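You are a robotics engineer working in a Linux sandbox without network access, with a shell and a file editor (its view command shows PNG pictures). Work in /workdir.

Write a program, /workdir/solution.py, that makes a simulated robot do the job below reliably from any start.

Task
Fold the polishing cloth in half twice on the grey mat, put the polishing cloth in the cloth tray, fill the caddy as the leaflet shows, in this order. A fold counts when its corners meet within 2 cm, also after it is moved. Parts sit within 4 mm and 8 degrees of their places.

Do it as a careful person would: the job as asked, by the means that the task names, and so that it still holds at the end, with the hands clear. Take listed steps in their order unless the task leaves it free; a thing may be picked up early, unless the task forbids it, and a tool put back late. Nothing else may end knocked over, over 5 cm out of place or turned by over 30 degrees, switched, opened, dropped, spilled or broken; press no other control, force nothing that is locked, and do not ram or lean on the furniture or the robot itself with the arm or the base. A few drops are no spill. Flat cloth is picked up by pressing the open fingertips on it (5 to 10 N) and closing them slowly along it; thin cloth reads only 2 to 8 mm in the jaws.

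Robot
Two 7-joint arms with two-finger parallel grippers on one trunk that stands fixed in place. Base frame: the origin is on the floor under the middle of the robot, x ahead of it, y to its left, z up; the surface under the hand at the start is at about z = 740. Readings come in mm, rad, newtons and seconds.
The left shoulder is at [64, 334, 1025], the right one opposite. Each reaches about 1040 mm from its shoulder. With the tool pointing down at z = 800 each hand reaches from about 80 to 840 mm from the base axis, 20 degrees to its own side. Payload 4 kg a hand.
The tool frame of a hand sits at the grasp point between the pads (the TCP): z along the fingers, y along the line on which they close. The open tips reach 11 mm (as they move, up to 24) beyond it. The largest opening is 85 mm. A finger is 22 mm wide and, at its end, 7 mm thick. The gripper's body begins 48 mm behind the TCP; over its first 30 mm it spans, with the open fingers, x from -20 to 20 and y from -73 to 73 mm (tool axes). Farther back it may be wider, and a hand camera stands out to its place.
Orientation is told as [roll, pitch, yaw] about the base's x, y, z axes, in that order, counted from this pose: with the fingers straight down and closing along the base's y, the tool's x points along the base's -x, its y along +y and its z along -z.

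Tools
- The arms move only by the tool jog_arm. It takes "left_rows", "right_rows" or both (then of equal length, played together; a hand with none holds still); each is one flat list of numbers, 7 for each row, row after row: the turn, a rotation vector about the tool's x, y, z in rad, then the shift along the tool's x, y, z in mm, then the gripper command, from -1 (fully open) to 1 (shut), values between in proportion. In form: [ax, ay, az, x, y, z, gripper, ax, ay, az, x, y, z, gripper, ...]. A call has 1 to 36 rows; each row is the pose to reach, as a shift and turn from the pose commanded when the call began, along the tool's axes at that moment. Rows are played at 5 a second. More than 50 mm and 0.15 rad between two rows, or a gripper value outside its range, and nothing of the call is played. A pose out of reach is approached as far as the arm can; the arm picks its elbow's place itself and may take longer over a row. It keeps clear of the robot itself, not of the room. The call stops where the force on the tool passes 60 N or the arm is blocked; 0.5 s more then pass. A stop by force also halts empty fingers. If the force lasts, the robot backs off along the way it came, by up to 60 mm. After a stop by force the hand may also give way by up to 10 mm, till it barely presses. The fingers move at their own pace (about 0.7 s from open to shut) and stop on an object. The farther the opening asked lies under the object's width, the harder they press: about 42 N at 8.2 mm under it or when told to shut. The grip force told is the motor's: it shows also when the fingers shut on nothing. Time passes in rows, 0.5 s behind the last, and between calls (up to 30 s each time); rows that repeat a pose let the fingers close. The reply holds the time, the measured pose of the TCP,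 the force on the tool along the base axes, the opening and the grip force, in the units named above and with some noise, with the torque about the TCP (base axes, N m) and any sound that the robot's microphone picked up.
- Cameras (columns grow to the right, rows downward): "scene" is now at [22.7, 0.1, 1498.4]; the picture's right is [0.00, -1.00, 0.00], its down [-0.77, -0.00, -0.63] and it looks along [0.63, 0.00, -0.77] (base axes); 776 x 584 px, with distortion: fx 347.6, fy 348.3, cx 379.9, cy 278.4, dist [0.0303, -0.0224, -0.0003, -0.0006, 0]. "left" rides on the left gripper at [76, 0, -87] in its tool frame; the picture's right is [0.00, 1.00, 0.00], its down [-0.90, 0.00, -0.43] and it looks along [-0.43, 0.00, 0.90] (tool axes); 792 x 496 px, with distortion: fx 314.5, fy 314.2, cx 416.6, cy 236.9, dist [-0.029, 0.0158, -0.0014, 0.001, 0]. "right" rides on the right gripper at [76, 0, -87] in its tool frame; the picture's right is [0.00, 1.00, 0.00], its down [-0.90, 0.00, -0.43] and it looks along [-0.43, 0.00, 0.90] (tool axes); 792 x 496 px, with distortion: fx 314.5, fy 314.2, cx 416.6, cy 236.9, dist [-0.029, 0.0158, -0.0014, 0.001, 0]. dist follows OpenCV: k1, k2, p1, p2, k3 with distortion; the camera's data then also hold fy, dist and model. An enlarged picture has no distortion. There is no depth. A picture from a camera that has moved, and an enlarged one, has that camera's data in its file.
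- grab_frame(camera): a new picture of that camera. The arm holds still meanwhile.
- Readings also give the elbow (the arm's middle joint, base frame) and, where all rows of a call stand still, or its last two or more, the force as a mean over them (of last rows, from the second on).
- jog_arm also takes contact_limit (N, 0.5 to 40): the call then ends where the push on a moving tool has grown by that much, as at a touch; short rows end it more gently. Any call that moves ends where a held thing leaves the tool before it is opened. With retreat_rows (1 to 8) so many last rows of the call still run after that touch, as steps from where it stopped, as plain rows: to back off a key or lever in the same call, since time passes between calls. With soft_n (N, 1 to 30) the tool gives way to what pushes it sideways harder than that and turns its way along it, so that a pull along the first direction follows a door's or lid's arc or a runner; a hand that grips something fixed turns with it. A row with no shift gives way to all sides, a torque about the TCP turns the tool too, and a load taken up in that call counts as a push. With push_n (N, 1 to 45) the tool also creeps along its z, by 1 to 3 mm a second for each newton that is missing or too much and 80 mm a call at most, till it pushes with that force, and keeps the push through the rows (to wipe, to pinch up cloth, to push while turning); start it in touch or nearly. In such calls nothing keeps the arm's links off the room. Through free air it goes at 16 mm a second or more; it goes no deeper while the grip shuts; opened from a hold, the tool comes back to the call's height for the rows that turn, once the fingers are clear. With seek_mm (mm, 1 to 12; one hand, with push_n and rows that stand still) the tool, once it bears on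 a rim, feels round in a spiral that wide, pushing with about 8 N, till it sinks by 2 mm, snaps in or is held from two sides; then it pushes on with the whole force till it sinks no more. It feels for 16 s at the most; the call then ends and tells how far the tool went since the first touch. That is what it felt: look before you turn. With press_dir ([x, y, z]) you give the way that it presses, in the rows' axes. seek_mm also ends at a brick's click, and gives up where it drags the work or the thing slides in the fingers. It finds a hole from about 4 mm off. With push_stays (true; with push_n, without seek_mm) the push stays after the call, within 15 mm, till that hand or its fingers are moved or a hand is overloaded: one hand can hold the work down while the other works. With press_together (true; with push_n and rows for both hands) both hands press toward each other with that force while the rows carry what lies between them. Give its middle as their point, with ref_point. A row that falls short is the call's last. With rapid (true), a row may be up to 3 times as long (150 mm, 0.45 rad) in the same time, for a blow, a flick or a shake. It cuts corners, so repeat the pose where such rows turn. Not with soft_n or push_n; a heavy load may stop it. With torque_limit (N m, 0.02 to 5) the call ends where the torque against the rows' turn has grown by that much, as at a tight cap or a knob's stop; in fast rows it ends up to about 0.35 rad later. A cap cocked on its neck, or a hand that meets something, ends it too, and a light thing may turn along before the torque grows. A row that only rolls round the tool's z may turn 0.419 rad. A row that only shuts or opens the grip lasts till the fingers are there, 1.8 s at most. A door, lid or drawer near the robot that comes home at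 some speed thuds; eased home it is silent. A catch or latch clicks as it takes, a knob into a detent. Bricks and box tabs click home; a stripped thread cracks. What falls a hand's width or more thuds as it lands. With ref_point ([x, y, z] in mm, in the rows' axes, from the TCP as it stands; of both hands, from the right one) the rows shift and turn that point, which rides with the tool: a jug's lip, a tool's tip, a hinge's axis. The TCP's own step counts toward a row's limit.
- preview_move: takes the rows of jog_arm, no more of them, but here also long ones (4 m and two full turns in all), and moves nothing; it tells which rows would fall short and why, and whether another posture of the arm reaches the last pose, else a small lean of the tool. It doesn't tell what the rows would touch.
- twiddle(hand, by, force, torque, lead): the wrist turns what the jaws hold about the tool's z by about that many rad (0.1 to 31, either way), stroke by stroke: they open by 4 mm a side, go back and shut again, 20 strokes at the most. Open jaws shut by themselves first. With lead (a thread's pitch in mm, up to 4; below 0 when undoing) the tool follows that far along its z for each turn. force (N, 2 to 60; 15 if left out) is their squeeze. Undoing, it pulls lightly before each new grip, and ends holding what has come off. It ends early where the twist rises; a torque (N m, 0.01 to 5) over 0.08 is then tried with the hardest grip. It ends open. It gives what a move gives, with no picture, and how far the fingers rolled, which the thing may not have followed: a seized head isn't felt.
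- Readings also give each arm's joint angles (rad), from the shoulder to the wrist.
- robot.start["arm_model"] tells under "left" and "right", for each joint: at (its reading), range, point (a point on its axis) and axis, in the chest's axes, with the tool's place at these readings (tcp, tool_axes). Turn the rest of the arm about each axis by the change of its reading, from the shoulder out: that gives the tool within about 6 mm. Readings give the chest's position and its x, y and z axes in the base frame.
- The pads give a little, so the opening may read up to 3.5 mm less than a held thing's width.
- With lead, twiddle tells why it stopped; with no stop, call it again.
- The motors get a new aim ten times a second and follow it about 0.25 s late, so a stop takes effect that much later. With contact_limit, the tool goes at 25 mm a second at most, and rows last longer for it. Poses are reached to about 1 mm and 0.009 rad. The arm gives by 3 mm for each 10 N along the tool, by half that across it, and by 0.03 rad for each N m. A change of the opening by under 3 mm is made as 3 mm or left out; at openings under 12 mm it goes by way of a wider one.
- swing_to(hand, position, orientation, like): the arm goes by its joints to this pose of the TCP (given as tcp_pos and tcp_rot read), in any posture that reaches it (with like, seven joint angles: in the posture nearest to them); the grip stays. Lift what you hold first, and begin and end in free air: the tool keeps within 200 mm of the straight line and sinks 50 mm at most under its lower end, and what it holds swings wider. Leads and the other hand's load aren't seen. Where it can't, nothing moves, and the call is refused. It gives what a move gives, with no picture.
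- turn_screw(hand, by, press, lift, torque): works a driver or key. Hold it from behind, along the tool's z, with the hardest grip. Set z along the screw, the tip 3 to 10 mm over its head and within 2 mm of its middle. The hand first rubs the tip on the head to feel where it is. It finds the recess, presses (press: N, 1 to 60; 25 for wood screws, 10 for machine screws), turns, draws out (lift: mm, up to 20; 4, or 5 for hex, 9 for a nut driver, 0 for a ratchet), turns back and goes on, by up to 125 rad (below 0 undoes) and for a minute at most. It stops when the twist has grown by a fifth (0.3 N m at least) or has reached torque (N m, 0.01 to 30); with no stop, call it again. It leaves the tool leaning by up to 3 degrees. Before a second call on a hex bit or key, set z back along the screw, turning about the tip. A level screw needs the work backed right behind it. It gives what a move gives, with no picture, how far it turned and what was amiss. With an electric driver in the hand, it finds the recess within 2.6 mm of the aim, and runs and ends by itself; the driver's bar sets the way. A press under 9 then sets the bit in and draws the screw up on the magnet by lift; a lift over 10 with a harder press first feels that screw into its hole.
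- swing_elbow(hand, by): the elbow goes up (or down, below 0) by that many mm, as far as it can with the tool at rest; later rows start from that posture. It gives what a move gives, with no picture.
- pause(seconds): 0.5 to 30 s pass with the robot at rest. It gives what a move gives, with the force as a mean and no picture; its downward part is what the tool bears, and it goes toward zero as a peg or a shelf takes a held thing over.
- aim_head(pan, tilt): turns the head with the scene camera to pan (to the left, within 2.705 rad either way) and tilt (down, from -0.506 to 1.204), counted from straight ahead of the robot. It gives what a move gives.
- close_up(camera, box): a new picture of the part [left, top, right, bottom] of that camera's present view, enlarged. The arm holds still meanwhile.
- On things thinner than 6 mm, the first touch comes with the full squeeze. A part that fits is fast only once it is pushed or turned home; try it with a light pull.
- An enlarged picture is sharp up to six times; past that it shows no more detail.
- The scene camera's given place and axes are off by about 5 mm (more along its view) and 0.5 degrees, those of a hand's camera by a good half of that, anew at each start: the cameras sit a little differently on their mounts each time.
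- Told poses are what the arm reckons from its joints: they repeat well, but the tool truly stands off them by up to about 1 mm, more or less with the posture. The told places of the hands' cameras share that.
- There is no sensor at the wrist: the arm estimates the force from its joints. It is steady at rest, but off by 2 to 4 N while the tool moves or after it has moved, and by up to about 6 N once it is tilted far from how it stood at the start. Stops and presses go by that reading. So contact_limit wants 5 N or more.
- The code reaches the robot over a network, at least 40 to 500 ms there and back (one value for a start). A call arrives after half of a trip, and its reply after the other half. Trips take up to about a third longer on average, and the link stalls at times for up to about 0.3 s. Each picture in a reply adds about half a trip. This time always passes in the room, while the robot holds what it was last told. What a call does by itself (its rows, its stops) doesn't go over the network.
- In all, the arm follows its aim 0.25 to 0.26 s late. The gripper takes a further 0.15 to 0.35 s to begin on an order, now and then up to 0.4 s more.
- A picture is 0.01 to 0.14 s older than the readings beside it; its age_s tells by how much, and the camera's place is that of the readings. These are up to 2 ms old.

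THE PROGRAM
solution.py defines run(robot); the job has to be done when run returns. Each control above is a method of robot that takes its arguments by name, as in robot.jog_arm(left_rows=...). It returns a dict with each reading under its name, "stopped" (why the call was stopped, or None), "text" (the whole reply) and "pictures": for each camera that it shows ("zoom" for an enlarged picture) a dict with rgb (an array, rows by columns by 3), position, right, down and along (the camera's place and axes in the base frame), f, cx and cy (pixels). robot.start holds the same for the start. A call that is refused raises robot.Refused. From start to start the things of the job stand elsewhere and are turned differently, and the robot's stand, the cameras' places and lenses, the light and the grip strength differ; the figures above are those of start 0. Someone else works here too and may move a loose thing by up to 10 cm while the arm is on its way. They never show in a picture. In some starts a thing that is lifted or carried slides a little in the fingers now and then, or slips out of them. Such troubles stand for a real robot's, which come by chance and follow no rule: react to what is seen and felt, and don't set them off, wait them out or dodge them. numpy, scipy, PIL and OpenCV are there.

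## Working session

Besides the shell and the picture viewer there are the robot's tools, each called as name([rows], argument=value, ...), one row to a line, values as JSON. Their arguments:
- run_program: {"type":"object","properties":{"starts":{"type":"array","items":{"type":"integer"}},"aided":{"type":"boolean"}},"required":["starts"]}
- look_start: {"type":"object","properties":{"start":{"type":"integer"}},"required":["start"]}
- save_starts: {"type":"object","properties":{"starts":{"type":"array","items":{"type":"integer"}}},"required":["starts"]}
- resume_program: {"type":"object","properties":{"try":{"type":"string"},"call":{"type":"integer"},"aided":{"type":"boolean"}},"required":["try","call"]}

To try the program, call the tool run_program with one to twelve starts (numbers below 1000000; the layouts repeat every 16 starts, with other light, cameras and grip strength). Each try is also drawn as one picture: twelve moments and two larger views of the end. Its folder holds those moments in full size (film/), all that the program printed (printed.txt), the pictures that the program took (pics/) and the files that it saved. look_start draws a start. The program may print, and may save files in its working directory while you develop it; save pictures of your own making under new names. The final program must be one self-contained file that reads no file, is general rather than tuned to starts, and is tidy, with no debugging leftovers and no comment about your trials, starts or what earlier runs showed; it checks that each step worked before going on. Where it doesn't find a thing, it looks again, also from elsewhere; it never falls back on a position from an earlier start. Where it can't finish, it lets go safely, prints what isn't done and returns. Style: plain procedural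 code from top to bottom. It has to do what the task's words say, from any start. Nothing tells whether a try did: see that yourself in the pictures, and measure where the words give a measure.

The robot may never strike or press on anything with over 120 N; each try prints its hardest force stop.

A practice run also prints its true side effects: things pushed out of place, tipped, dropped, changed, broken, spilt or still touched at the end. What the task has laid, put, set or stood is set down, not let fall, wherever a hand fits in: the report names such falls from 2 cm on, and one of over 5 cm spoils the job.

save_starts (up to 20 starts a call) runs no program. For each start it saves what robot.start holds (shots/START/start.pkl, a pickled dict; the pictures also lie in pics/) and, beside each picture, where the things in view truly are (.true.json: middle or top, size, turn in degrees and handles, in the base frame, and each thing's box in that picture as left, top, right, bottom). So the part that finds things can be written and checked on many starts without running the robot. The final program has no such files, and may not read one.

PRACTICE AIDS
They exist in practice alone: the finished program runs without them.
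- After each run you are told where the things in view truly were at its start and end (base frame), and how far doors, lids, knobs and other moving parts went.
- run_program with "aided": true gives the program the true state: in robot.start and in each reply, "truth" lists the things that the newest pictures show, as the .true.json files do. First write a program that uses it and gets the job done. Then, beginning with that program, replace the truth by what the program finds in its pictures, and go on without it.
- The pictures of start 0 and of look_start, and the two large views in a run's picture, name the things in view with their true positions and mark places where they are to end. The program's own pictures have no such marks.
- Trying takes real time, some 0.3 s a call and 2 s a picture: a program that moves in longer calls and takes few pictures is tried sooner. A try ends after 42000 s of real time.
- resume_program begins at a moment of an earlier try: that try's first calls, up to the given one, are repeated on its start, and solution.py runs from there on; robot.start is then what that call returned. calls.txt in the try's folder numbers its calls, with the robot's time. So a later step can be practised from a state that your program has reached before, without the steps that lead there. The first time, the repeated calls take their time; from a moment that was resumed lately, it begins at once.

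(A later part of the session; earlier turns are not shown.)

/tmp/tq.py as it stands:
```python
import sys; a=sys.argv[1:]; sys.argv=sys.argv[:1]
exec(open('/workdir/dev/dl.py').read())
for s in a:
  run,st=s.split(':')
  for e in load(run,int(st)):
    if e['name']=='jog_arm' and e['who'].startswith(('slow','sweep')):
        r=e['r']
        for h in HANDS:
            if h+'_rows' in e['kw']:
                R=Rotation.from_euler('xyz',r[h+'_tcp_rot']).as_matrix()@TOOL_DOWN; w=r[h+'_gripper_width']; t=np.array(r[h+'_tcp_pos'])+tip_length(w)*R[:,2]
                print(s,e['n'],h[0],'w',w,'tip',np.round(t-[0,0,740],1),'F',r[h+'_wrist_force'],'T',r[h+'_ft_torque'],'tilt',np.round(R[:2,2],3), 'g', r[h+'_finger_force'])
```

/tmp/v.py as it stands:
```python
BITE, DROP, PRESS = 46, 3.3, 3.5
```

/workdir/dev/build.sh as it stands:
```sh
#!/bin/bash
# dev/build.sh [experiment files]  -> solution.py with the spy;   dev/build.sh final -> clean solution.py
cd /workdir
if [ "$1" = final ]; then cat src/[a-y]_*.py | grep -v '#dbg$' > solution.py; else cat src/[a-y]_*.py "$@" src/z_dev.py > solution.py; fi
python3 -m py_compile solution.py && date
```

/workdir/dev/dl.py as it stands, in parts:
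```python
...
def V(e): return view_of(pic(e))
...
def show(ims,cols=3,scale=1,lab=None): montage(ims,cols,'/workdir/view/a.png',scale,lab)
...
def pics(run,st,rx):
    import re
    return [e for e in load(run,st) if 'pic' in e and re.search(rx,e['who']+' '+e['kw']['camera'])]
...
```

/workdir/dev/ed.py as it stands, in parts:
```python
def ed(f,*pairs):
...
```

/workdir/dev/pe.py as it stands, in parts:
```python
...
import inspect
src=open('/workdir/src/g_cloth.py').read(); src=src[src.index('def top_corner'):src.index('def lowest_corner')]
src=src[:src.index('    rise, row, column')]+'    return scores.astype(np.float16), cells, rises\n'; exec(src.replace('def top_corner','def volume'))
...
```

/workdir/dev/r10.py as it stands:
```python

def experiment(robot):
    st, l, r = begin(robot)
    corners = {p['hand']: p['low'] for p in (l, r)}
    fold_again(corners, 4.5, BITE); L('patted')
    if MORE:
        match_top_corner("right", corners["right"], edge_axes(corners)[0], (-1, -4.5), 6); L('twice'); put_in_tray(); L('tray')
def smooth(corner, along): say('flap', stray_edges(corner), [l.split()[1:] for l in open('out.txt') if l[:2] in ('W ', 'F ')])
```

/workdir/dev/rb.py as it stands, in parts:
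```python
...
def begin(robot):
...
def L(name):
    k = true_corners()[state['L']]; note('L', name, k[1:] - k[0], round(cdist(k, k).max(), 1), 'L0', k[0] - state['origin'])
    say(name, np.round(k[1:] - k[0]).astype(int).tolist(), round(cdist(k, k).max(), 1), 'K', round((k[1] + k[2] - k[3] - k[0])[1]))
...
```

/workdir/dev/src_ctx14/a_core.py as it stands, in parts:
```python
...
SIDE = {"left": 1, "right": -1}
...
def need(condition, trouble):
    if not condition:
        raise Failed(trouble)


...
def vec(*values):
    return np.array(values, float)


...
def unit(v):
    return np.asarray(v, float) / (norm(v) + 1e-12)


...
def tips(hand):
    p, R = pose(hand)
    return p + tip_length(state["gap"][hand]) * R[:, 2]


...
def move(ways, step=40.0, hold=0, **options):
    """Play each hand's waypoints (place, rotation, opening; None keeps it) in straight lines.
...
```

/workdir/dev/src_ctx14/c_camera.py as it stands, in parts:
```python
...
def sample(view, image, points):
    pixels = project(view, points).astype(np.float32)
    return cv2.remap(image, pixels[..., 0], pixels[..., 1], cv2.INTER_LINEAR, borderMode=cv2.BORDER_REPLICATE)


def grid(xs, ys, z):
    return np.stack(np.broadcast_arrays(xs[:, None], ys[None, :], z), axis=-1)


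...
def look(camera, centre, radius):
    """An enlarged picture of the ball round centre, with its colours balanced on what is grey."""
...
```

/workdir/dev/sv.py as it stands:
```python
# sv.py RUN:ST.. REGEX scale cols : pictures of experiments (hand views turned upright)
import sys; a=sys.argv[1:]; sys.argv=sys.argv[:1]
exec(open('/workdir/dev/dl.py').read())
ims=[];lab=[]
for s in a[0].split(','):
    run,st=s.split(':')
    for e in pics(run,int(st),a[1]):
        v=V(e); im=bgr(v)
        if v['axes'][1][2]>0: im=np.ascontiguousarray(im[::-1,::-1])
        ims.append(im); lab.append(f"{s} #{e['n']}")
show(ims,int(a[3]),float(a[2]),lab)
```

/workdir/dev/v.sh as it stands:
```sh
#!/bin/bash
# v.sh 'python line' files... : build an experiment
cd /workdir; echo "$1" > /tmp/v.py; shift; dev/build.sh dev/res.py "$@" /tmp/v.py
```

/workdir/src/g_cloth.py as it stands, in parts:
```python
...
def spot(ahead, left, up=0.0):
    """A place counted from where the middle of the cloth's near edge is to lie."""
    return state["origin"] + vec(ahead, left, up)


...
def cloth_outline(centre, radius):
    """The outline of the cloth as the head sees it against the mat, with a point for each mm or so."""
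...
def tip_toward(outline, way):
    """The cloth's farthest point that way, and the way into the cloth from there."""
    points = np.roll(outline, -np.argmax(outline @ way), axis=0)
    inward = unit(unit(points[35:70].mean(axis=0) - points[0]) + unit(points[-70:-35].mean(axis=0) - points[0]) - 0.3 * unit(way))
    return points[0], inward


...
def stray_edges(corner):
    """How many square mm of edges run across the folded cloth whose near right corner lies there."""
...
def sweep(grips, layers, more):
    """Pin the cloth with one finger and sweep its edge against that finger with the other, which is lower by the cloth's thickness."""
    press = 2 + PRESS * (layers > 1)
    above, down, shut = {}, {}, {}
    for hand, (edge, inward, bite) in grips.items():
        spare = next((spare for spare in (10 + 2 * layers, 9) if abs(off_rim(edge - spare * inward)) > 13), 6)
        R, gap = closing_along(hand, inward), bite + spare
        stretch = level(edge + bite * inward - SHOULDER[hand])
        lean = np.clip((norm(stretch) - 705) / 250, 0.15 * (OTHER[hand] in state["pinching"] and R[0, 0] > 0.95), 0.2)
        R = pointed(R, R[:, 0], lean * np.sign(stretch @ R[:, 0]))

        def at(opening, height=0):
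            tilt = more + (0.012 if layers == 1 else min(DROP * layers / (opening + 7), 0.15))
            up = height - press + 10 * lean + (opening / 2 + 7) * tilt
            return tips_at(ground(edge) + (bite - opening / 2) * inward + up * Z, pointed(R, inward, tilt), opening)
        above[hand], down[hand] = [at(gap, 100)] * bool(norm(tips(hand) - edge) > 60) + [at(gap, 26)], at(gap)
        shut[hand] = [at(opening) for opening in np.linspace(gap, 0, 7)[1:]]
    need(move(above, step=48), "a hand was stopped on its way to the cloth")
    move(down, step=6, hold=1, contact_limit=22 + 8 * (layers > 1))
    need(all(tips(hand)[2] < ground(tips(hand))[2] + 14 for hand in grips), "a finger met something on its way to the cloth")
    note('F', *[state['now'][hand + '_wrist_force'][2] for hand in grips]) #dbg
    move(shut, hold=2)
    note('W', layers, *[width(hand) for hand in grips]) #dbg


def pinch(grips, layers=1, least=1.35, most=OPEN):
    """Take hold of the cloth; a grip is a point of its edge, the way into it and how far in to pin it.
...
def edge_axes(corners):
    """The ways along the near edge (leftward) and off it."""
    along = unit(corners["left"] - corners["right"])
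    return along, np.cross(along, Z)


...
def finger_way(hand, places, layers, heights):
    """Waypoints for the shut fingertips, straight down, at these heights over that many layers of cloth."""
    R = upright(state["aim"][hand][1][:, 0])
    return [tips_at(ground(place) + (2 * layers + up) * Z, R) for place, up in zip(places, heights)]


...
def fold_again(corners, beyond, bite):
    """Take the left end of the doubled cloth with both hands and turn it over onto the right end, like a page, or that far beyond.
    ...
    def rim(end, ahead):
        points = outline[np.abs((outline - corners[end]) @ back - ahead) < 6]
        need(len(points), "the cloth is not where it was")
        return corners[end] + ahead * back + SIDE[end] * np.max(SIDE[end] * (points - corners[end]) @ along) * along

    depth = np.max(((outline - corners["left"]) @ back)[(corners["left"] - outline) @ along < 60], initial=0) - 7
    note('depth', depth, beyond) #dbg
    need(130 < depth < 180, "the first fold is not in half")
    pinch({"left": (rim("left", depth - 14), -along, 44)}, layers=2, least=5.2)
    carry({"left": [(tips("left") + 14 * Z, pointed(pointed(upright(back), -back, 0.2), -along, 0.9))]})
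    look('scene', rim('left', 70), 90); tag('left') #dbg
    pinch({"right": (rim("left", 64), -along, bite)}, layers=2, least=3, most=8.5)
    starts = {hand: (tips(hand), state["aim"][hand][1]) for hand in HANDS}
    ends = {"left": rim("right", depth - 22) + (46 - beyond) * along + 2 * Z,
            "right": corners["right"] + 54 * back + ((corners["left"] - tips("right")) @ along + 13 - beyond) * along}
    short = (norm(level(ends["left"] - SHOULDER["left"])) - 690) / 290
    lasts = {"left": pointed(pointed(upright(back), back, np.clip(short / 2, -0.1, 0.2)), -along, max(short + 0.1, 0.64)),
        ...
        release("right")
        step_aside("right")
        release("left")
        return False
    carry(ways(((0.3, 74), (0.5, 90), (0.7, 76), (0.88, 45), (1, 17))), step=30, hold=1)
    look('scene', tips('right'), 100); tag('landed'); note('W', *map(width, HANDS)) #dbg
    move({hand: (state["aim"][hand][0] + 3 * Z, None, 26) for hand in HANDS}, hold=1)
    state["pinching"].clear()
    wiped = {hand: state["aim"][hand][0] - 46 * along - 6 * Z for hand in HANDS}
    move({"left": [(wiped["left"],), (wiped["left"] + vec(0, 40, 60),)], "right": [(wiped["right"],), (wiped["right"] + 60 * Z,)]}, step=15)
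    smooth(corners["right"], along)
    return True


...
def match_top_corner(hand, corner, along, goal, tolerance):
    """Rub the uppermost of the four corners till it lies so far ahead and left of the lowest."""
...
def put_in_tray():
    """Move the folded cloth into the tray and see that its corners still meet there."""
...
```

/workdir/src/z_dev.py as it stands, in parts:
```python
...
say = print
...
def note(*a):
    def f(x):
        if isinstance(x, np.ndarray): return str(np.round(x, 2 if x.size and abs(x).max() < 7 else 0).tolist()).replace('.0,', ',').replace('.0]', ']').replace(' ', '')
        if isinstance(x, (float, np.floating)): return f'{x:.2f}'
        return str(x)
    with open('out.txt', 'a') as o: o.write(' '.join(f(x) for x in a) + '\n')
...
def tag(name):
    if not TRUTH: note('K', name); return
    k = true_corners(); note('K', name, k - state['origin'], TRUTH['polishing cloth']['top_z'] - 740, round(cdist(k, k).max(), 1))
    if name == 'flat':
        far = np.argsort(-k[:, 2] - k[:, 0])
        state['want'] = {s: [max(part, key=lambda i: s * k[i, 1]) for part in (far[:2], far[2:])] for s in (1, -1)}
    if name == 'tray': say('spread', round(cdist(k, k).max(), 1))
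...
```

```bash
cd /workdir; python3 /tmp/tq.py 053:1390 054:1390 055:1390 | cut -c1-150
cp /tmp/tq.py dev/tq.py; cp /tmp/tq2.py dev/tq2.py
python3 - <<'EOF'
exec(open('/workdir/dev/ed.py').read())
ed('g_cloth.py', "min(DROP * layers / (opening + 7), 0.15)", "min(DROP * layers / (opening + 7), 0.07)",
   "[at(opening) for opening in np.linspace(gap, 0, 7)[1:]]", "[at(opening) for opening in (*np.linspace(gap, 13, ROWS)[1:], 0)]",
   "layers=2, least=5.2)", "layers=2, least=3)")
EOF
dev/v.sh "MORE, BITE, DROP, PRESS, ROWS = False, 42, 0.6, 1.0, 13" dev/rb.py dev/r10.py
```

```text
053:1390 4 l w 54.4 tip [525.6  74.3  26.3] F [-0.9, -0.6, 2.4] T [0.07, -0.12, 0.06] tilt [ 0.008 -0.072] g 0.0
053:1390 5 l w 54.4 tip [525.5  73.7   1.8] F [-0.1, -2.3, 3.9] T [0.51, 0.05, 0.08] tilt [ 0.007 -0.07 ] g 0.6
053:1390 6 l w 2.9 tip [528.6  47.8   1.7] F [-1.9, 1.7, 9.5] T [0.36, -0.08, -0.06] tilt [ 0.012 -0.069] g 35.7
053:1390 8 r w 55.1 tip [456.6  69.4  27.2] F [0.9, 1.3, -0.2] T [-0.07, 0.16, -0.09] tilt [ 0.149 -0.058] g 0.1
053:1390 9 r w 55.1 tip [457.1  68.8   2.2] F [0.1, 1.8, 1.5] T [-0.18, -0.03, -0.19] tilt [ 0.149 -0.054] g 0.2
053:1390 10 r w 3.6 tip [458.9  43.1   2. ] F [-1.3, 3.8, 5.7] T [-0.03, -0.02, -0.03] tilt [ 0.152 -0.054] g 8.3
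054:1390 4 l w 54.4 tip [525.7  74.6  23.9] F [-0.5, -1.7, 2.9] T [0.22, -0.1, 0.02] tilt [ 0.008 -0.032] g 0.0
054:1390 5 l w 54.7 tip [525.4  73.7   0.7] F [-0.8, 0.0, 7.9] T [0.22, 0.14, 0.14] tilt [ 0.008 -0.031] g 1.1
054:1390 6 l w 4.0 tip [528.7  49.    1.3] F [0.5, 3.0, 9.3] T [0.24, -0.07, 0.01] tilt [ 0.022 -0.147] g 12.2
054:1390 8 r w 55.1 tip [455.7  69.1  25. ] F [-0.4, -0.4, -1.5] T [-0.01, 0.03, -0.15] tilt [ 0.149 -0.019] g 0.0
054:1390 9 r w 55.1 tip [456.9  69.1   1. ] F [-0.4, 0.4, 3.0] T [-0.01, 0.08, -0.03] tilt [ 0.149 -0.016] g 0.7
054:1390 10 r w 4.3 tip [458.5  42.6   1.6] F [-1.0, 2.7, 3.0] T [-0.03, 0.03, -0.11] tilt [ 0.159 -0.13 ] g 35.9
055:1390 4 l w 58.3 tip [525.9  72.4  23.8] F [-0.6, -1.8, 2.8] T [0.24, -0.11, 0.02] tilt [ 0.009 -0.037] g 0.0
055:1390 5 l w 58.7 tip [525.8  71.6   1.2] F [-0.3, -0.6, 6.5] T [0.3, 0.11, 0.15] tilt [ 0.007 -0.037] g 1.3
055:1390 6 l w 3.2 tip [529.3  44.1   1.6] F [-1.4, 1.5, 9.5] T [0.36, -0.12, 0.01] tilt [ 0.017 -0.151] g 6.8
055:1390 8 l w 61.2 tip [525.9  70.6  24.4] F [-0.3, -1.5, 1.2] T [0.22, -0.07, -0.02] tilt [ 0.009 -0.05 ] g 0.0
055:1390 9 l w 61.6 tip [526.2  70.1   1.5] F [1.1, -1.1, 6.3] T [0.23, 0.29, 0.13] tilt [ 0.007 -0.049] g 0.6
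055:1390 10 l w 10.8 tip [530.1  44.    1.7] F [-0.3, 4.4, 10.1] T [0.41, 0.15, 0.01] tilt [ 0.018 -0.155] g 31.9
055:1390 12 r w 55.1 tip [456.1  69.1  25.7] F [-0.1, 1.4, -1.0] T [-0.16, 0.0, -0.04] tilt [ 0.15  -0.021] g 0.0
055:1390 13 r w 55.1 tip [456.6  69.3   1.2] F [0.1, -0.1, 1.9] T [-0.1, 0.07, 0.07] tilt [ 0.149 -0.019] g 0.4
055:1390 14 r w 2.9 tip [459.   42.4   1.4] F [0.3, 4.0, 3.0] T [-0.25, 0.16, -0.03] tilt [ 0.156 -0.131] g 8.6
055:1390 16 r w 58.7 tip [456.9  67.5  26.5] F [0.5, 0.6, 0.3] T [0.16, 0.19, -0.17] tilt [ 0.149 -0.039] g 0.0
055:1390 17 r w 58.7 tip [456.6  66.9   1.5] F [0.3, 1.8, 2.1] T [-0.24, -0.03, -0.13] tilt [ 0.148 -0.035] g 0.4
055:1390 18 r w 2.9 tip [459.2  39.8   1.4] F [-0.2, 3.7, 2.5] T [-0.16, 0.15, -0.11] tilt [ 0.163 -0.144] g 8.8
055:1390 20 r w 61.6 tip [456.5  65.6  26.8] F [-0.2, 0.5, -1.9] T [-0.1, -0.04, -0.1] tilt [ 0.154 -0.049] g 0.0
055:1390 21 r w 61.6 tip [456.7  65.6   2.3] F [-1.6, -0.4, 1.7] T [0.19, -0.06, -0.08] tilt [ 0.153 -0.048] g 0.3
055:1390 22 r w 2.5 tip [459.6  36.6   1.5] F [-1.4, 3.3, 2.9] T [-0.12, 0.03, -0.16] tilt [ 0.167 -0.156] g 36.3
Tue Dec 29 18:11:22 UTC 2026
```

resume_program(try="042_start1390", call=89, aided=true)

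```text
start 1390: the program ran to its end; ended at 209 s after 20 calls; force stops 0; side effects: none; picture: runs/059_start1390/film.png
truly, at the start (base frame, mm): polishing cloth middle [563.0, -33.0, 759.0], its own corners [[649.0, -15.0, 743.0], [618.0, -108.0, 742.0], [484.0, -33.0, 741.0], [527.0, 87.0, 741.0]], 28% lying open; grey mat top [698.0, -85.0, 740.0], turned -90.0 degrees; tray top [568.0, 250.0, 744.0], turned -90.0 degrees; four-hole caddy middle [666.0, -343.0, 754.0], turned 112.0 degrees; cleaner bottle middle [579.0, -508.0, 796.0], turned 113.0 degrees; dust blower middle [503.0, -362.0, 804.0], turned 32.0 degrees; swab tube middle [458.0, -501.0, 782.0], turned 83.0 degrees; lens brush middle [427.0, -301.0, 748.0], turned 107.0 degrees; cloth tray middle [568.0, 250.0, 751.0], turned -90.0 degrees
truly, at the end (base frame, mm): polishing cloth middle [483.0, -160.0, 746.0], its own corners [[432.0, -244.0, 747.0], [416.0, -232.0, 745.0], [415.0, -227.0, 741.0], [464.0, -170.0, 750.0]], 25% lying open; grey mat top [698.0, -85.0, 740.0], turned -90.0 degrees; tray top [568.0, 250.0, 744.0], turned -90.0 degrees; four-hole caddy middle [666.0, -343.0, 754.0], turned 112.0 degrees; cleaner bottle middle [579.0, -508.0, 796.0], turned 113.0 degrees; dust blower middle [503.0, -362.0, 804.0], turned 32.0 degrees; swab tube middle [458.0, -501.0, 782.0], turned 83.0 degrees; lens brush middle [392.0, -363.0, 748.0], turned 90.0 degrees; cloth tray middle [568.0, 250.0, 751.0], turned -90.0 degrees; scrap tray middle [638.0, 480.0, 754.0], turned -90.0 degrees
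flap 131 [['6.00'], ['2', '6.10'], ['2.60'], ['2', '4.70'], ['4.70', '2.90']]
patted [[1, -5, 4], [17, -17, 6], [49, 57, 9]] 80.7 K -79
```

```bash
cd /workdir; python3 dev/sv.py 059:1390 '^(stray.*|fold_again<experiment) scene' 0.7 4; python3 dev/tq.py 059:1390 | cut -c1-150; grep '^K' runs/059_start1390/out.txt | cut -c1-200
```

```text
059:1390 4 l w 58.3 tip [525.3  71.7  24.5] F [-0.6, -0.5, 2.4] T [0.08, -0.08, 0.05] tilt [ 0.004 -0.019] g 0.0
059:1390 5 l w 58.7 tip [525.8  71.3   0.9] F [-0.9, -1.6, 6.0] T [0.2, -0.06, 0.06] tilt [ 0.004 -0.025] g 0.9
059:1390 6 l w 6.1 tip [529.6  44.5   1.4] F [0.7, 1.7, 6.7] T [0.27, -0.01, 0.0] tilt [ 0.011 -0.067] g 11.5
059:1390 9 r w 56.2 tip [456.1  68.7  25.4] F [-0.1, 1.0, -1.3] T [-0.22, -0.04, -0.21] tilt [ 0.144 -0.008] g 0.0
059:1390 10 r w 56.5 tip [457.1  68.9   0.9] F [0.3, 0.7, 2.6] T [-0.17, -0.03, 0.01] tilt [ 0.146 -0.008] g 1.0
059:1390 11 r w 4.7 tip [459.9  42.8   1.7] F [0.5, 4.4, 4.5] T [-0.26, -0.06, -0.12] tilt [ 0.16  -0.045] g 5.4
K left [[7,146,3],[16,-162,7],[14,-156,2],[3,153,1]] 35.00 315.30
K lifted [[41,103,64],[15,-161,7],[14,-156,2],[39,113,3]] 64.00 275.10
K landed [[52,-102,48],[15,-161,7],[14,-156,2],[40,-65,22]] 48.00 100.30
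K flap [[30,-173,7],[14,-161,5],[13,-156,1],[62,-99,10]] 24.00 80.70
```

View /workdir/view/a.png

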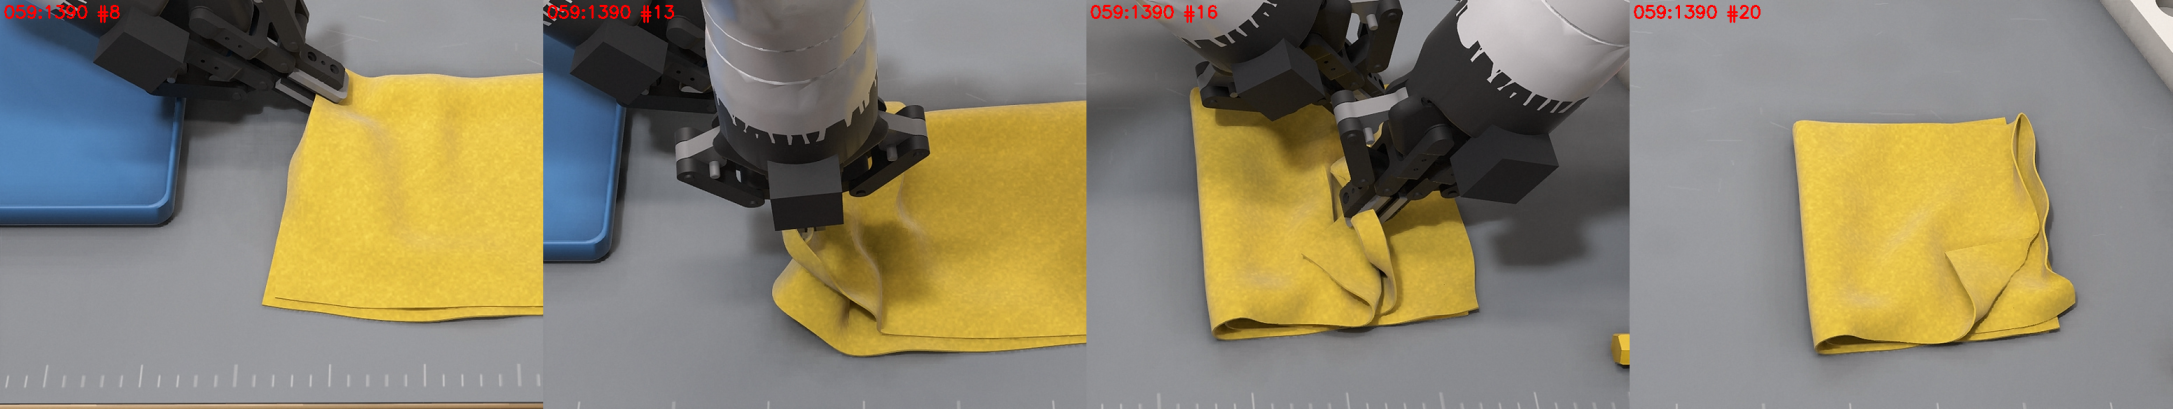

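```bash
cd /workdir
cat > dev/r16.py <<'EOF'

def experiment(robot):
    st, l, r = begin(robot)
    corners = {p['hand']: p['low'] for p in (l, r)}
    fold_again(corners, 4.5, BITE); L('patted')
    if MORE:
        match_top_corner("right", corners["right"], edge_axes(corners)[0], (-1, -4.5), 6); L('twice'); put_in_tray(); L('tray')
def smooth(corner, along):
    back = np.cross(along, Z); d = unit(along + back)
    say('flap', n := stray_edges(corner), [l.split()[1:] for l in open('out.txt') if l[:2] in ('W ', 'F ')]); L('wiped')
    for up in UPS:
        if n < 100: break
        stroke = finger_way("right", corner + np.outer((135, 135, 135, 5, -5), d), 4, (70, 30, up, up, 40))
        move({"right": stroke[:2]}, step=48); move({"right": stroke[2:]}, step=12)
        say('flap', n := stray_edges(corner)); L('stroked')
EOF
dev/v.sh "MORE, BITE, DROP, PRESS, ROWS, UPS = False, 42, 0.6, 1.0, 13, (-1, -3)" dev/rb.py dev/r16.py
```

```text
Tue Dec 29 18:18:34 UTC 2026
```

resume_program(try="042_start1390", call=89, aided=true)

```text
start 1390: the program ran to its end; ended at 219 s after 24 calls; force stops 0; side effects: none; picture: runs/060_start1390/film.png
truly, at the start (base frame, mm): polishing cloth middle [563.0, -33.0, 759.0], its own corners [[649.0, -15.0, 743.0], [618.0, -108.0, 742.0], [484.0, -33.0, 741.0], [527.0, 87.0, 741.0]], 28% lying open; grey mat top [698.0, -85.0, 740.0], turned -90.0 degrees; tray top [568.0, 250.0, 744.0], turned -90.0 degrees; four-hole caddy middle [666.0, -343.0, 754.0], turned 112.0 degrees; cleaner bottle middle [579.0, -508.0, 796.0], turned 113.0 degrees; dust blower middle [503.0, -362.0, 804.0], turned 32.0 degrees; swab tube middle [458.0, -501.0, 782.0], turned 83.0 degrees; lens brush middle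 [427.0, -301.0, 748.0], turned 107.0 degrees; cloth tray middle [568.0, 250.0, 751.0], turned -90.0 degrees
truly, at the end (base frame, mm): polishing cloth middle [454.0, -202.0, 754.0], its own corners [[409.0, -251.0, 741.0], [411.0, -237.0, 741.0], [415.0, -227.0, 741.0], [381.0, -264.0, 753.0]], 23% lying open; grey mat top [698.0, -85.0, 740.0], turned -90.0 degrees; tray top [568.0, 250.0, 744.0], turned -90.0 degrees; four-hole caddy middle [666.0, -343.0, 754.0], turned 112.0 degrees; cleaner bottle middle [579.0, -508.0, 796.0], turned 113.0 degrees; dust blower middle [503.0, -362.0, 804.0], turned 32.0 degrees; swab tube middle [458.0, -501.0, 782.0], turned 83.0 degrees; lens brush middle [392.0, -363.0, 748.0], turned 90.0 degrees; cloth tray middle [568.0, 250.0, 751.0], turned -90.0 degrees; scrap tray middle [638.0, 480.0, 754.0], turned -90.0 degrees
flap 403 [['6.00'], ['2', '6.10'], ['2.40'], ['2', '3.60'], ['4.70', '3.60']]
wiped [[0, -5, 5], [3, -15, 7], [54, 58, 15]] 89.4 K -78
flap 0
stroked [[-4, -10, 0], [-6, -24, 0], [-34, -37, 12]] 51.7 K 3
patted [[-4, -10, 0], [-6, -24, 0], [-34, -37, 12]] 51.7 K 3
```

```bash
cd /workdir; python3 dev/sv.py 060:1390 '^(stray.*|fold_again<experiment) scene' 0.7 3; grep '^K' runs/060_start1390/out.txt | cut -c1-200
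```

```text
K left [[6,146,3],[16,-162,7],[14,-156,2],[3,153,1]] 35.00 315.30
K lifted [[27,114,53],[15,-160,7],[14,-156,2],[37,121,44]] 61.00 284.30
K landed [[38,-85,38],[15,-160,7],[14,-156,2],[49,-89,43]] 43.00 86.60
K flap [[17,-171,8],[14,-161,6],[14,-156,1],[68,-98,16]] 30.00 89.40
K flap [[7,-180,1],[9,-166,1],[13,-156,1],[-21,-193,13]] 43.00 51.70
```

View /workdir/view/a.png

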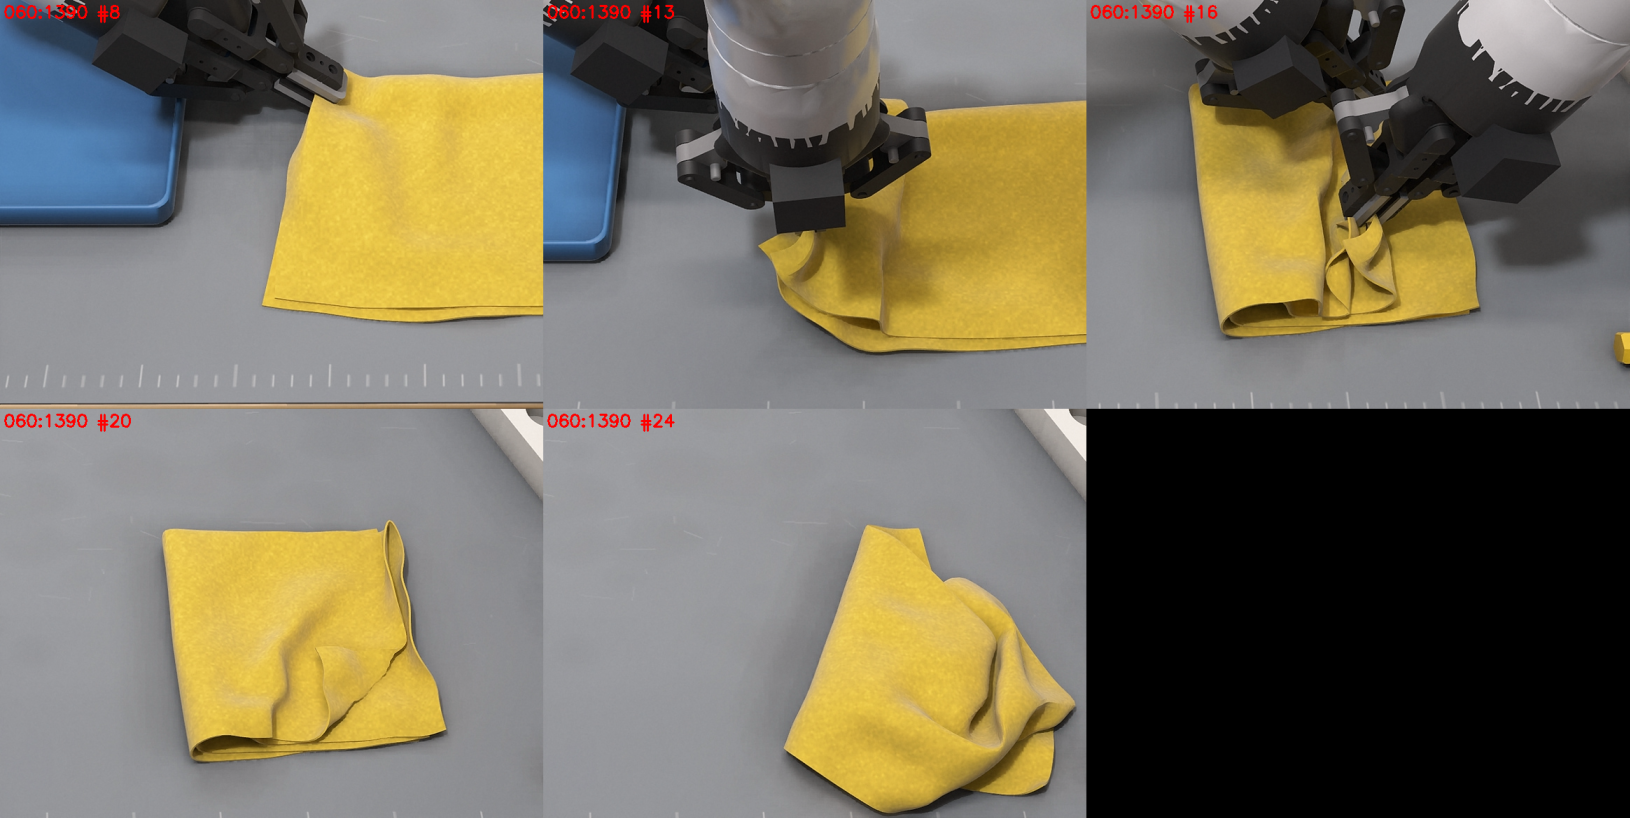

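```bash
cd /workdir; python3 dev/tq.py 060:1390 | cut -c1-150; sed -n '/^def sweep/,/^def pinch_tips/p' src/g_cloth.py
```

```text
060:1390 4 l w 58.3 tip [525.6  71.7  24.5] F [-0.6, -0.5, 2.4] T [0.08, -0.08, 0.05] tilt [ 0.003 -0.019] g 0.0
060:1390 5 l w 58.7 tip [526.1  71.1   0.9] F [-0.9, -1.6, 6.0] T [0.2, -0.06, 0.06] tilt [ 0.004 -0.024] g 0.8
060:1390 6 l w 6.1 tip [529.5  44.6   1.3] F [0.7, 1.7, 6.7] T [0.27, -0.01, 0.0] tilt [ 0.011 -0.067] g 11.4
060:1390 9 r w 56.2 tip [456.1  68.3  25.3] F [0.1, 1.0, -0.6] T [-0.22, 0.01, -0.23] tilt [ 0.146 -0.005] g 0.0
060:1390 10 r w 56.5 tip [456.7  68.7   1.1] F [0.0, 0.8, 2.4] T [-0.19, -0.06, -0.03] tilt [ 0.148 -0.005] g 1.1
060:1390 11 r w 3.6 tip [459.4  42.8   2.5] F [-0.4, 4.1, 4.1] T [-0.28, -0.09, -0.09] tilt [ 0.152 -0.05 ] g 35.9
def sweep(grips, layers, more):
    """Pin the cloth with one finger and sweep its edge against that finger with the other, which is lower by the cloth's thickness."""
    press = 2 + PRESS * (layers > 1)
    above, down, shut = {}, {}, {}
    for hand, (edge, inward, bite) in grips.items():
        spare = next((spare for spare in (10 + 2 * layers, 9) if abs(off_rim(edge - spare * inward)) > 13), 6)
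        R, gap = closing_along(hand, inward), bite + spare
        stretch = level(edge + bite * inward - SHOULDER[hand])
        lean = np.clip((norm(stretch) - 705) / 250, 0.15 * (OTHER[hand] in state["pinching"] and R[0, 0] > 0.95), 0.2)
        R = pointed(R, R[:, 0], lean * np.sign(stretch @ R[:, 0]))

        def at(opening, height=0):
            tilt = more + (0.012 if layers == 1 else min(DROP * layers / (opening + 7), 0.07))
            up = height - press + 10 * lean + (opening / 2 + 7) * tilt
            return tips_at(ground(edge) + (bite - opening / 2) * inward + up * Z, pointed(R, inward, tilt), opening)
        above[hand], down[hand] = [at(gap, 100)] * bool(norm(tips(hand) - edge) > 60) + [at(gap, 26)], at(gap)
        shut[hand] = [at(opening) for opening in (*np.linspace(gap, 13, ROWS)[1:], 0)]
    need(move(above, step=48), "a hand was stopped on its way to the cloth")
    move(down, step=6, hold=1, contact_limit=22 + 8 * (layers > 1))
    need(all(tips(hand)[2] < ground(tips(hand))[2] + 14 for hand in grips), "a finger met something on its way to the cloth")
    note('F', *[state['now'][hand + '_wrist_force'][2] for hand in grips]) #dbg
    move(shut, hold=2)
    note('W', layers, *[width(hand) for hand in grips]) #dbg


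def pinch(grips, layers=1, least=1.35, most=OPEN):
    """Take hold of the cloth; a grip is a point of its edge, the way into it and how far in to pin it.

    A hand that gets too little tries again farther in; one that gets a wad, which lets layers slip, bites less.
    """
    need(layers > 1 or all(clear_of_rim(edge, inward) for edge, inward, _ in grips.values()), "the cloth lies against the tray")
    for more, least, most in ((0, least, most), (0.015, least, most), (0.03, 0.9, OPEN)):
        sweep(grips, layers, more)
        state["pinching"].update({hand: bite for hand, (_, _, bite) in grips.items() if least <= width(hand) <= most})
        grips = {hand: (edge, inward, bite + (6 / layers if width(hand) < least else -3))
                 for hand, (edge, inward, bite) in grips.items() if hand not in state["pinching"]}
        if not grips:
            return
        move({hand: [(state["aim"][hand][0] + 3 * Z, None, 24), (state["aim"][hand][0] + 20 * Z,)] for hand in grips}, step=10)
    raise Failed("the fingers can't get hold of the cloth")


def pinch_tips(found):
```

```bash
cd /workdir; sed -n '/^def fold_again/,/^def smooth/p' src/g_cloth.py | head -32; cat > /tmp/e.py <<'EOF'
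import sys; sys.argv=sys.argv[:1]
exec(open('/workdir/dev/dl.py').read())
P=pics('060',1390,'^(cloth_outline<fold_again|fold_again<experiment)')
o=vec(402,-71,740); ims=[]
for e in P[:2]:
    v=V(e); cells=o+grid(np.arange(190,-30,-.33),np.arange(200,20,-.33),2)
    im=np.dstack([sample(v,v['rgb'][...,c].astype(np.float32),cells) for c in (2,1,0)]).astype(np.uint8).copy()
    for y in range(40,200,20): cv2.line(im,(int((200-y)*3),0),(int((200-y)*3),700),(255,0,0),1); cv2.putText(im,str(y),(int((200-y)*3),12),0,.4,(0,0,255))
    for x in range(-20,190,20): cv2.line(im,(0,int((190-x)*3)),(600,int((190-x)*3)),(255,0,0),1); cv2.putText(im,str(x),(0,int((190-x)*3)),0,.4,(0,0,255))
    ims.append(im)
show(ims,2,1,['a','b'])
EOF
python3 /tmp/e.py
```

```text
def fold_again(corners, beyond, bite):
    """Take the left end of the doubled cloth with both hands and turn it over onto the right end, like a page, or that far beyond.

    Returns whether the hands had both layers; if not, they have put the end back.
    """
    along, back = edge_axes(corners)
    step_aside(*HANDS)
    outline = cloth_outline(spot(80, 0), 200)

    def rim(end, ahead):
        points = outline[np.abs((outline - corners[end]) @ back - ahead) < 6]
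        need(len(points), "the cloth is not where it was")
        return corners[end] + ahead * back + SIDE[end] * np.max(SIDE[end] * (points - corners[end]) @ along) * along

    depth = np.max(((outline - corners["left"]) @ back)[(corners["left"] - outline) @ along < 60], initial=0) - 7
    note('depth', depth, beyond) #dbg
    need(130 < depth < 180, "the first fold is not in half")
    pinch({"left": (rim("left", depth - 14), -along, 44)}, layers=2, least=3)
    carry({"left": [(tips("left") + 14 * Z, pointed(pointed(upright(back), -back, 0.2), -along, 0.9))]})
    look('scene', rim('left', 70), 90); tag('left') #dbg
    pinch({"right": (rim("left", 64), -along, bite)}, layers=2, least=3, most=8.5)
    starts = {hand: (tips(hand), state["aim"][hand][1]) for hand in HANDS}
    ends = {"left": rim("right", depth - 22) + (46 - beyond) * along + 2 * Z,
            "right": corners["right"] + 54 * back + ((corners["left"] - tips("right")) @ along + 13 - beyond) * along}
    short = (norm(level(ends["left"] - SHOULDER["left"])) - 690) / 290
    lasts = {"left": pointed(pointed(upright(back), back, np.clip(short / 2, -0.1, 0.2)), -along, max(short + 0.1, 0.64)),
             "right": pointed(pointed(upright(back), back, np.clip(short / 2, 0, 0.15)), along, 0.36)}

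    def ways(steps):
        return {hand: [(level(p, TABLE) + share * (ends[hand] - level(p, TABLE)) + up * Z,
                        Rotation.from_rotvec(turn_between(R, lasts[hand]) * share).as_matrix() @ R) for share, up in steps]
                for hand, (p, R) in starts.items()}
```

View /workdir/view/a.png

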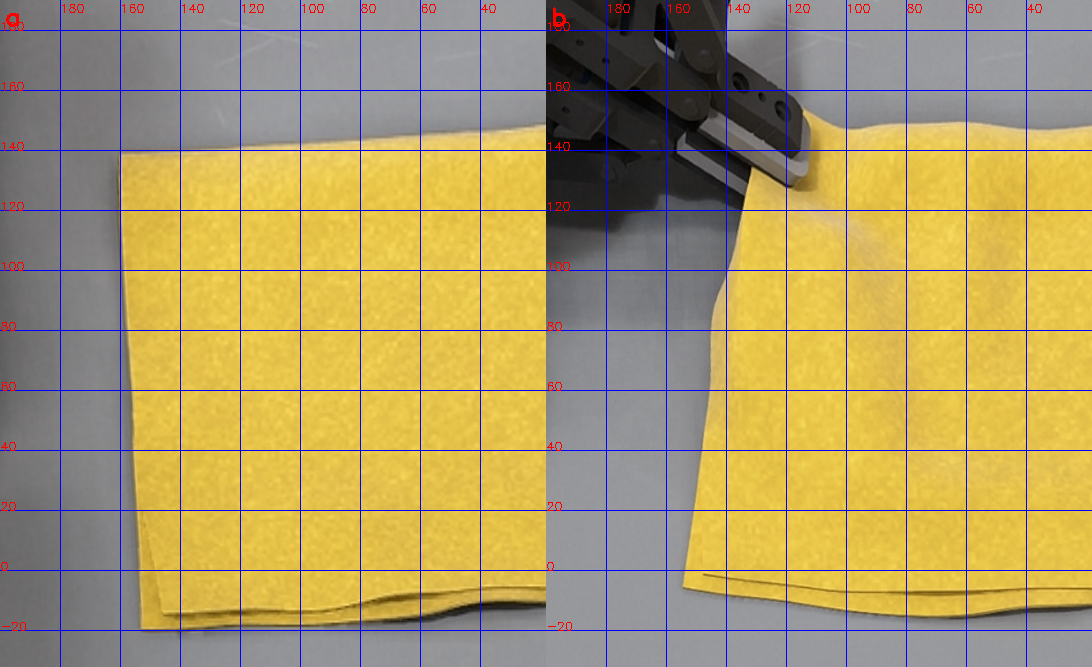

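```bash
cd /workdir
python3 - <<'EOF'
exec(open('/workdir/dev/ed.py').read())
ed('g_cloth.py',
"""    outline = cloth_outline(spot(80, 0), 200)

    def rim(end, ahead):
        points = outline[np.abs((outline - corners[end]) @ back - ahead) < 6]
        need(len(points), "the cloth is not where it was")
        return corners[end] + ahead * back + SIDE[end] * np.max(SIDE[end] * (points - corners[end]) @ along) * along

""",
"""    outline = cloth_outline(spot(80, 0), 200)

    def rim(outline, corner, outward, ahead):
        points = outline[np.abs((outline - corner) @ back - ahead) < 6]
        need(len(points), "the cloth is not where it was")
        return corner + ahead * back + np.max((points - corner) @ outward) * outward

""",
"""(rim("left", depth - 14), -along, 44)""", """(rim(outline, corners["left"], along, depth - 14), -along, 44)""",
"""    look('scene', rim('left', 70), 90); tag('left') #dbg
    pinch({"right": (rim("left", 64), -along, bite)}, layers=2, least=3, most=8.5)
""",
"""    drawn = cloth_outline(corners["left"] + vec(60, -40, 0), 120)
    tag('left'); note('corner', tip_toward(drawn, along - back)[0] - corners['left']) #dbg
    pinch({"right": (rim(drawn, tip_toward(drawn, along - back)[0], along, AHEAD), -along, bite)}, layers=2, least=3, most=MOST)
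""",
"""    ends = {"left": rim("right", depth - 22) + (46 - beyond) * along + 2 * Z,
            "right": corners["right"] + 54 * back + ((corners["left"] - tips("right")) @ along + 13 - beyond) * along}
""",
"""    ends = {"left": rim(outline, corners["right"], -along, depth - 22) + (52 - beyond) * along + 2 * Z,
            "right": corners["right"] + AHEAD * back + (60 - beyond) * along}
""",
"- 46 * along - 6 * Z", "- WIPE * along - 6 * Z")
EOF
dev/v.sh "MORE, BITE, DROP, PRESS, ROWS, AHEAD, MOST, WIPE = False, 44, 0.7, 3.0, 13, 54, 14, 52" dev/rb.py dev/r10.py
```

```text
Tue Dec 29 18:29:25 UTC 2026
```

resume_program(try="042_start1390", call=89, aided=true)

```text
start 1390: the program ran to its end; ended at 209 s after 20 calls; force stops 0; side effects: none; picture: runs/061_start1390/film.png
truly, at the start (base frame, mm): polishing cloth middle [563.0, -33.0, 759.0], its own corners [[649.0, -15.0, 743.0], [618.0, -108.0, 742.0], [484.0, -33.0, 741.0], [527.0, 87.0, 741.0]], 28% lying open; grey mat top [698.0, -85.0, 740.0], turned -90.0 degrees; tray top [568.0, 250.0, 744.0], turned -90.0 degrees; four-hole caddy middle [666.0, -343.0, 754.0], turned 112.0 degrees; cleaner bottle middle [579.0, -508.0, 796.0], turned 113.0 degrees; dust blower middle [503.0, -362.0, 804.0], turned 32.0 degrees; swab tube middle [458.0, -501.0, 782.0], turned 83.0 degrees; lens brush middle [427.0, -301.0, 748.0], turned 107.0 degrees; cloth tray middle [568.0, 250.0, 751.0], turned -90.0 degrees
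truly, at the end (base frame, mm): polishing cloth middle [480.0, -156.0, 745.0], its own corners [[405.0, -226.0, 745.0], [416.0, -229.0, 748.0], [415.0, -226.0, 741.0], [404.0, -230.0, 756.0]], 25% lying open; grey mat top [698.0, -85.0, 740.0], turned -90.0 degrees; tray top [568.0, 250.0, 744.0], turned -90.0 degrees; four-hole caddy middle [666.0, -343.0, 754.0], turned 112.0 degrees; cleaner bottle middle [579.0, -508.0, 796.0], turned 113.0 degrees; dust blower middle [503.0, -362.0, 804.0], turned 32.0 degrees; swab tube middle [458.0, -501.0, 782.0], turned 83.0 degrees; lens brush middle [392.0, -363.0, 748.0], turned 90.0 degrees; cloth tray middle [568.0, 250.0, 751.0], turned -90.0 degrees; scrap tray middle [638.0, 480.0, 754.0], turned -90.0 degrees
flap 0 [['9.30'], ['2', '6.10'], ['7.60'], ['2', '4.30'], ['4.30', '4.30']]
patted [[1, -3, 7], [-10, 0, 4], [-11, -4, 15]] 19.0 K 1
```

```bash
cd /workdir; python3 dev/sv.py 061:1390 '^(stray.*|fold_again<experiment|cloth_outline<fold_again.*) scene' 0.6 5; python3 dev/tq.py 061:1390 | cut -c1-150; grep '^K\|^corner' runs/061_start1390/out.txt | cut -c1-200
```

```text
061:1390 4 l w 58.3 tip [525.4  72.7  21.7] F [-0.7, -1.8, 2.3] T [0.23, -0.15, 0.02] tilt [ 0.002 -0.021] g 0.0
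061:1390 5 l w 59.0 tip [525.6  71.6   0.7] F [-1.9, -0.8, 9.3] T [0.24, 0.04, 0.09] tilt [ 0.002 -0.023] g 2.8
061:1390 6 l w 6.1 tip [530.7  46.1   1.3] F [-0.7, 4.7, 13.2] T [0.28, -0.09, 0.02] tilt [ 0.014 -0.067] g 10.5
061:1390 9 r w 58.0 tip [465.5  61.2  23.1] F [-0.6, -0.8, -1.7] T [0.26, -0.3, -0.07] tilt [ 0.147 -0.011] g 0.0
061:1390 10 r w 58.3 tip [465.6  61.9   0.7] F [-3.3, 0.0, 7.6] T [-0.21, -0.22, 0.12] tilt [ 0.16  -0.003] g 1.5
061:1390 11 r w 4.3 tip [468.8  36.7   1.2] F [-1.3, 6.1, 7.1] T [-0.2, 0.12, -0.11] tilt [ 0.154 -0.044] g 35.8
K left [[10,147,3],[16,-162,7],[14,-156,2],[10,155,1]] 34.00 317.10
corner [18,0,0]
K lifted [[20,110,56],[14,-157,7],[13,-155,2],[28,113,37]] 65.00 272.00
K landed [[20,-89,45],[14,-157,7],[13,-155,2],[31,-77,32]] 45.00 85.50
K flap [[3,-155,5],[14,-158,8],[13,-155,1],[2,-159,16]] 25.00 19.00
```

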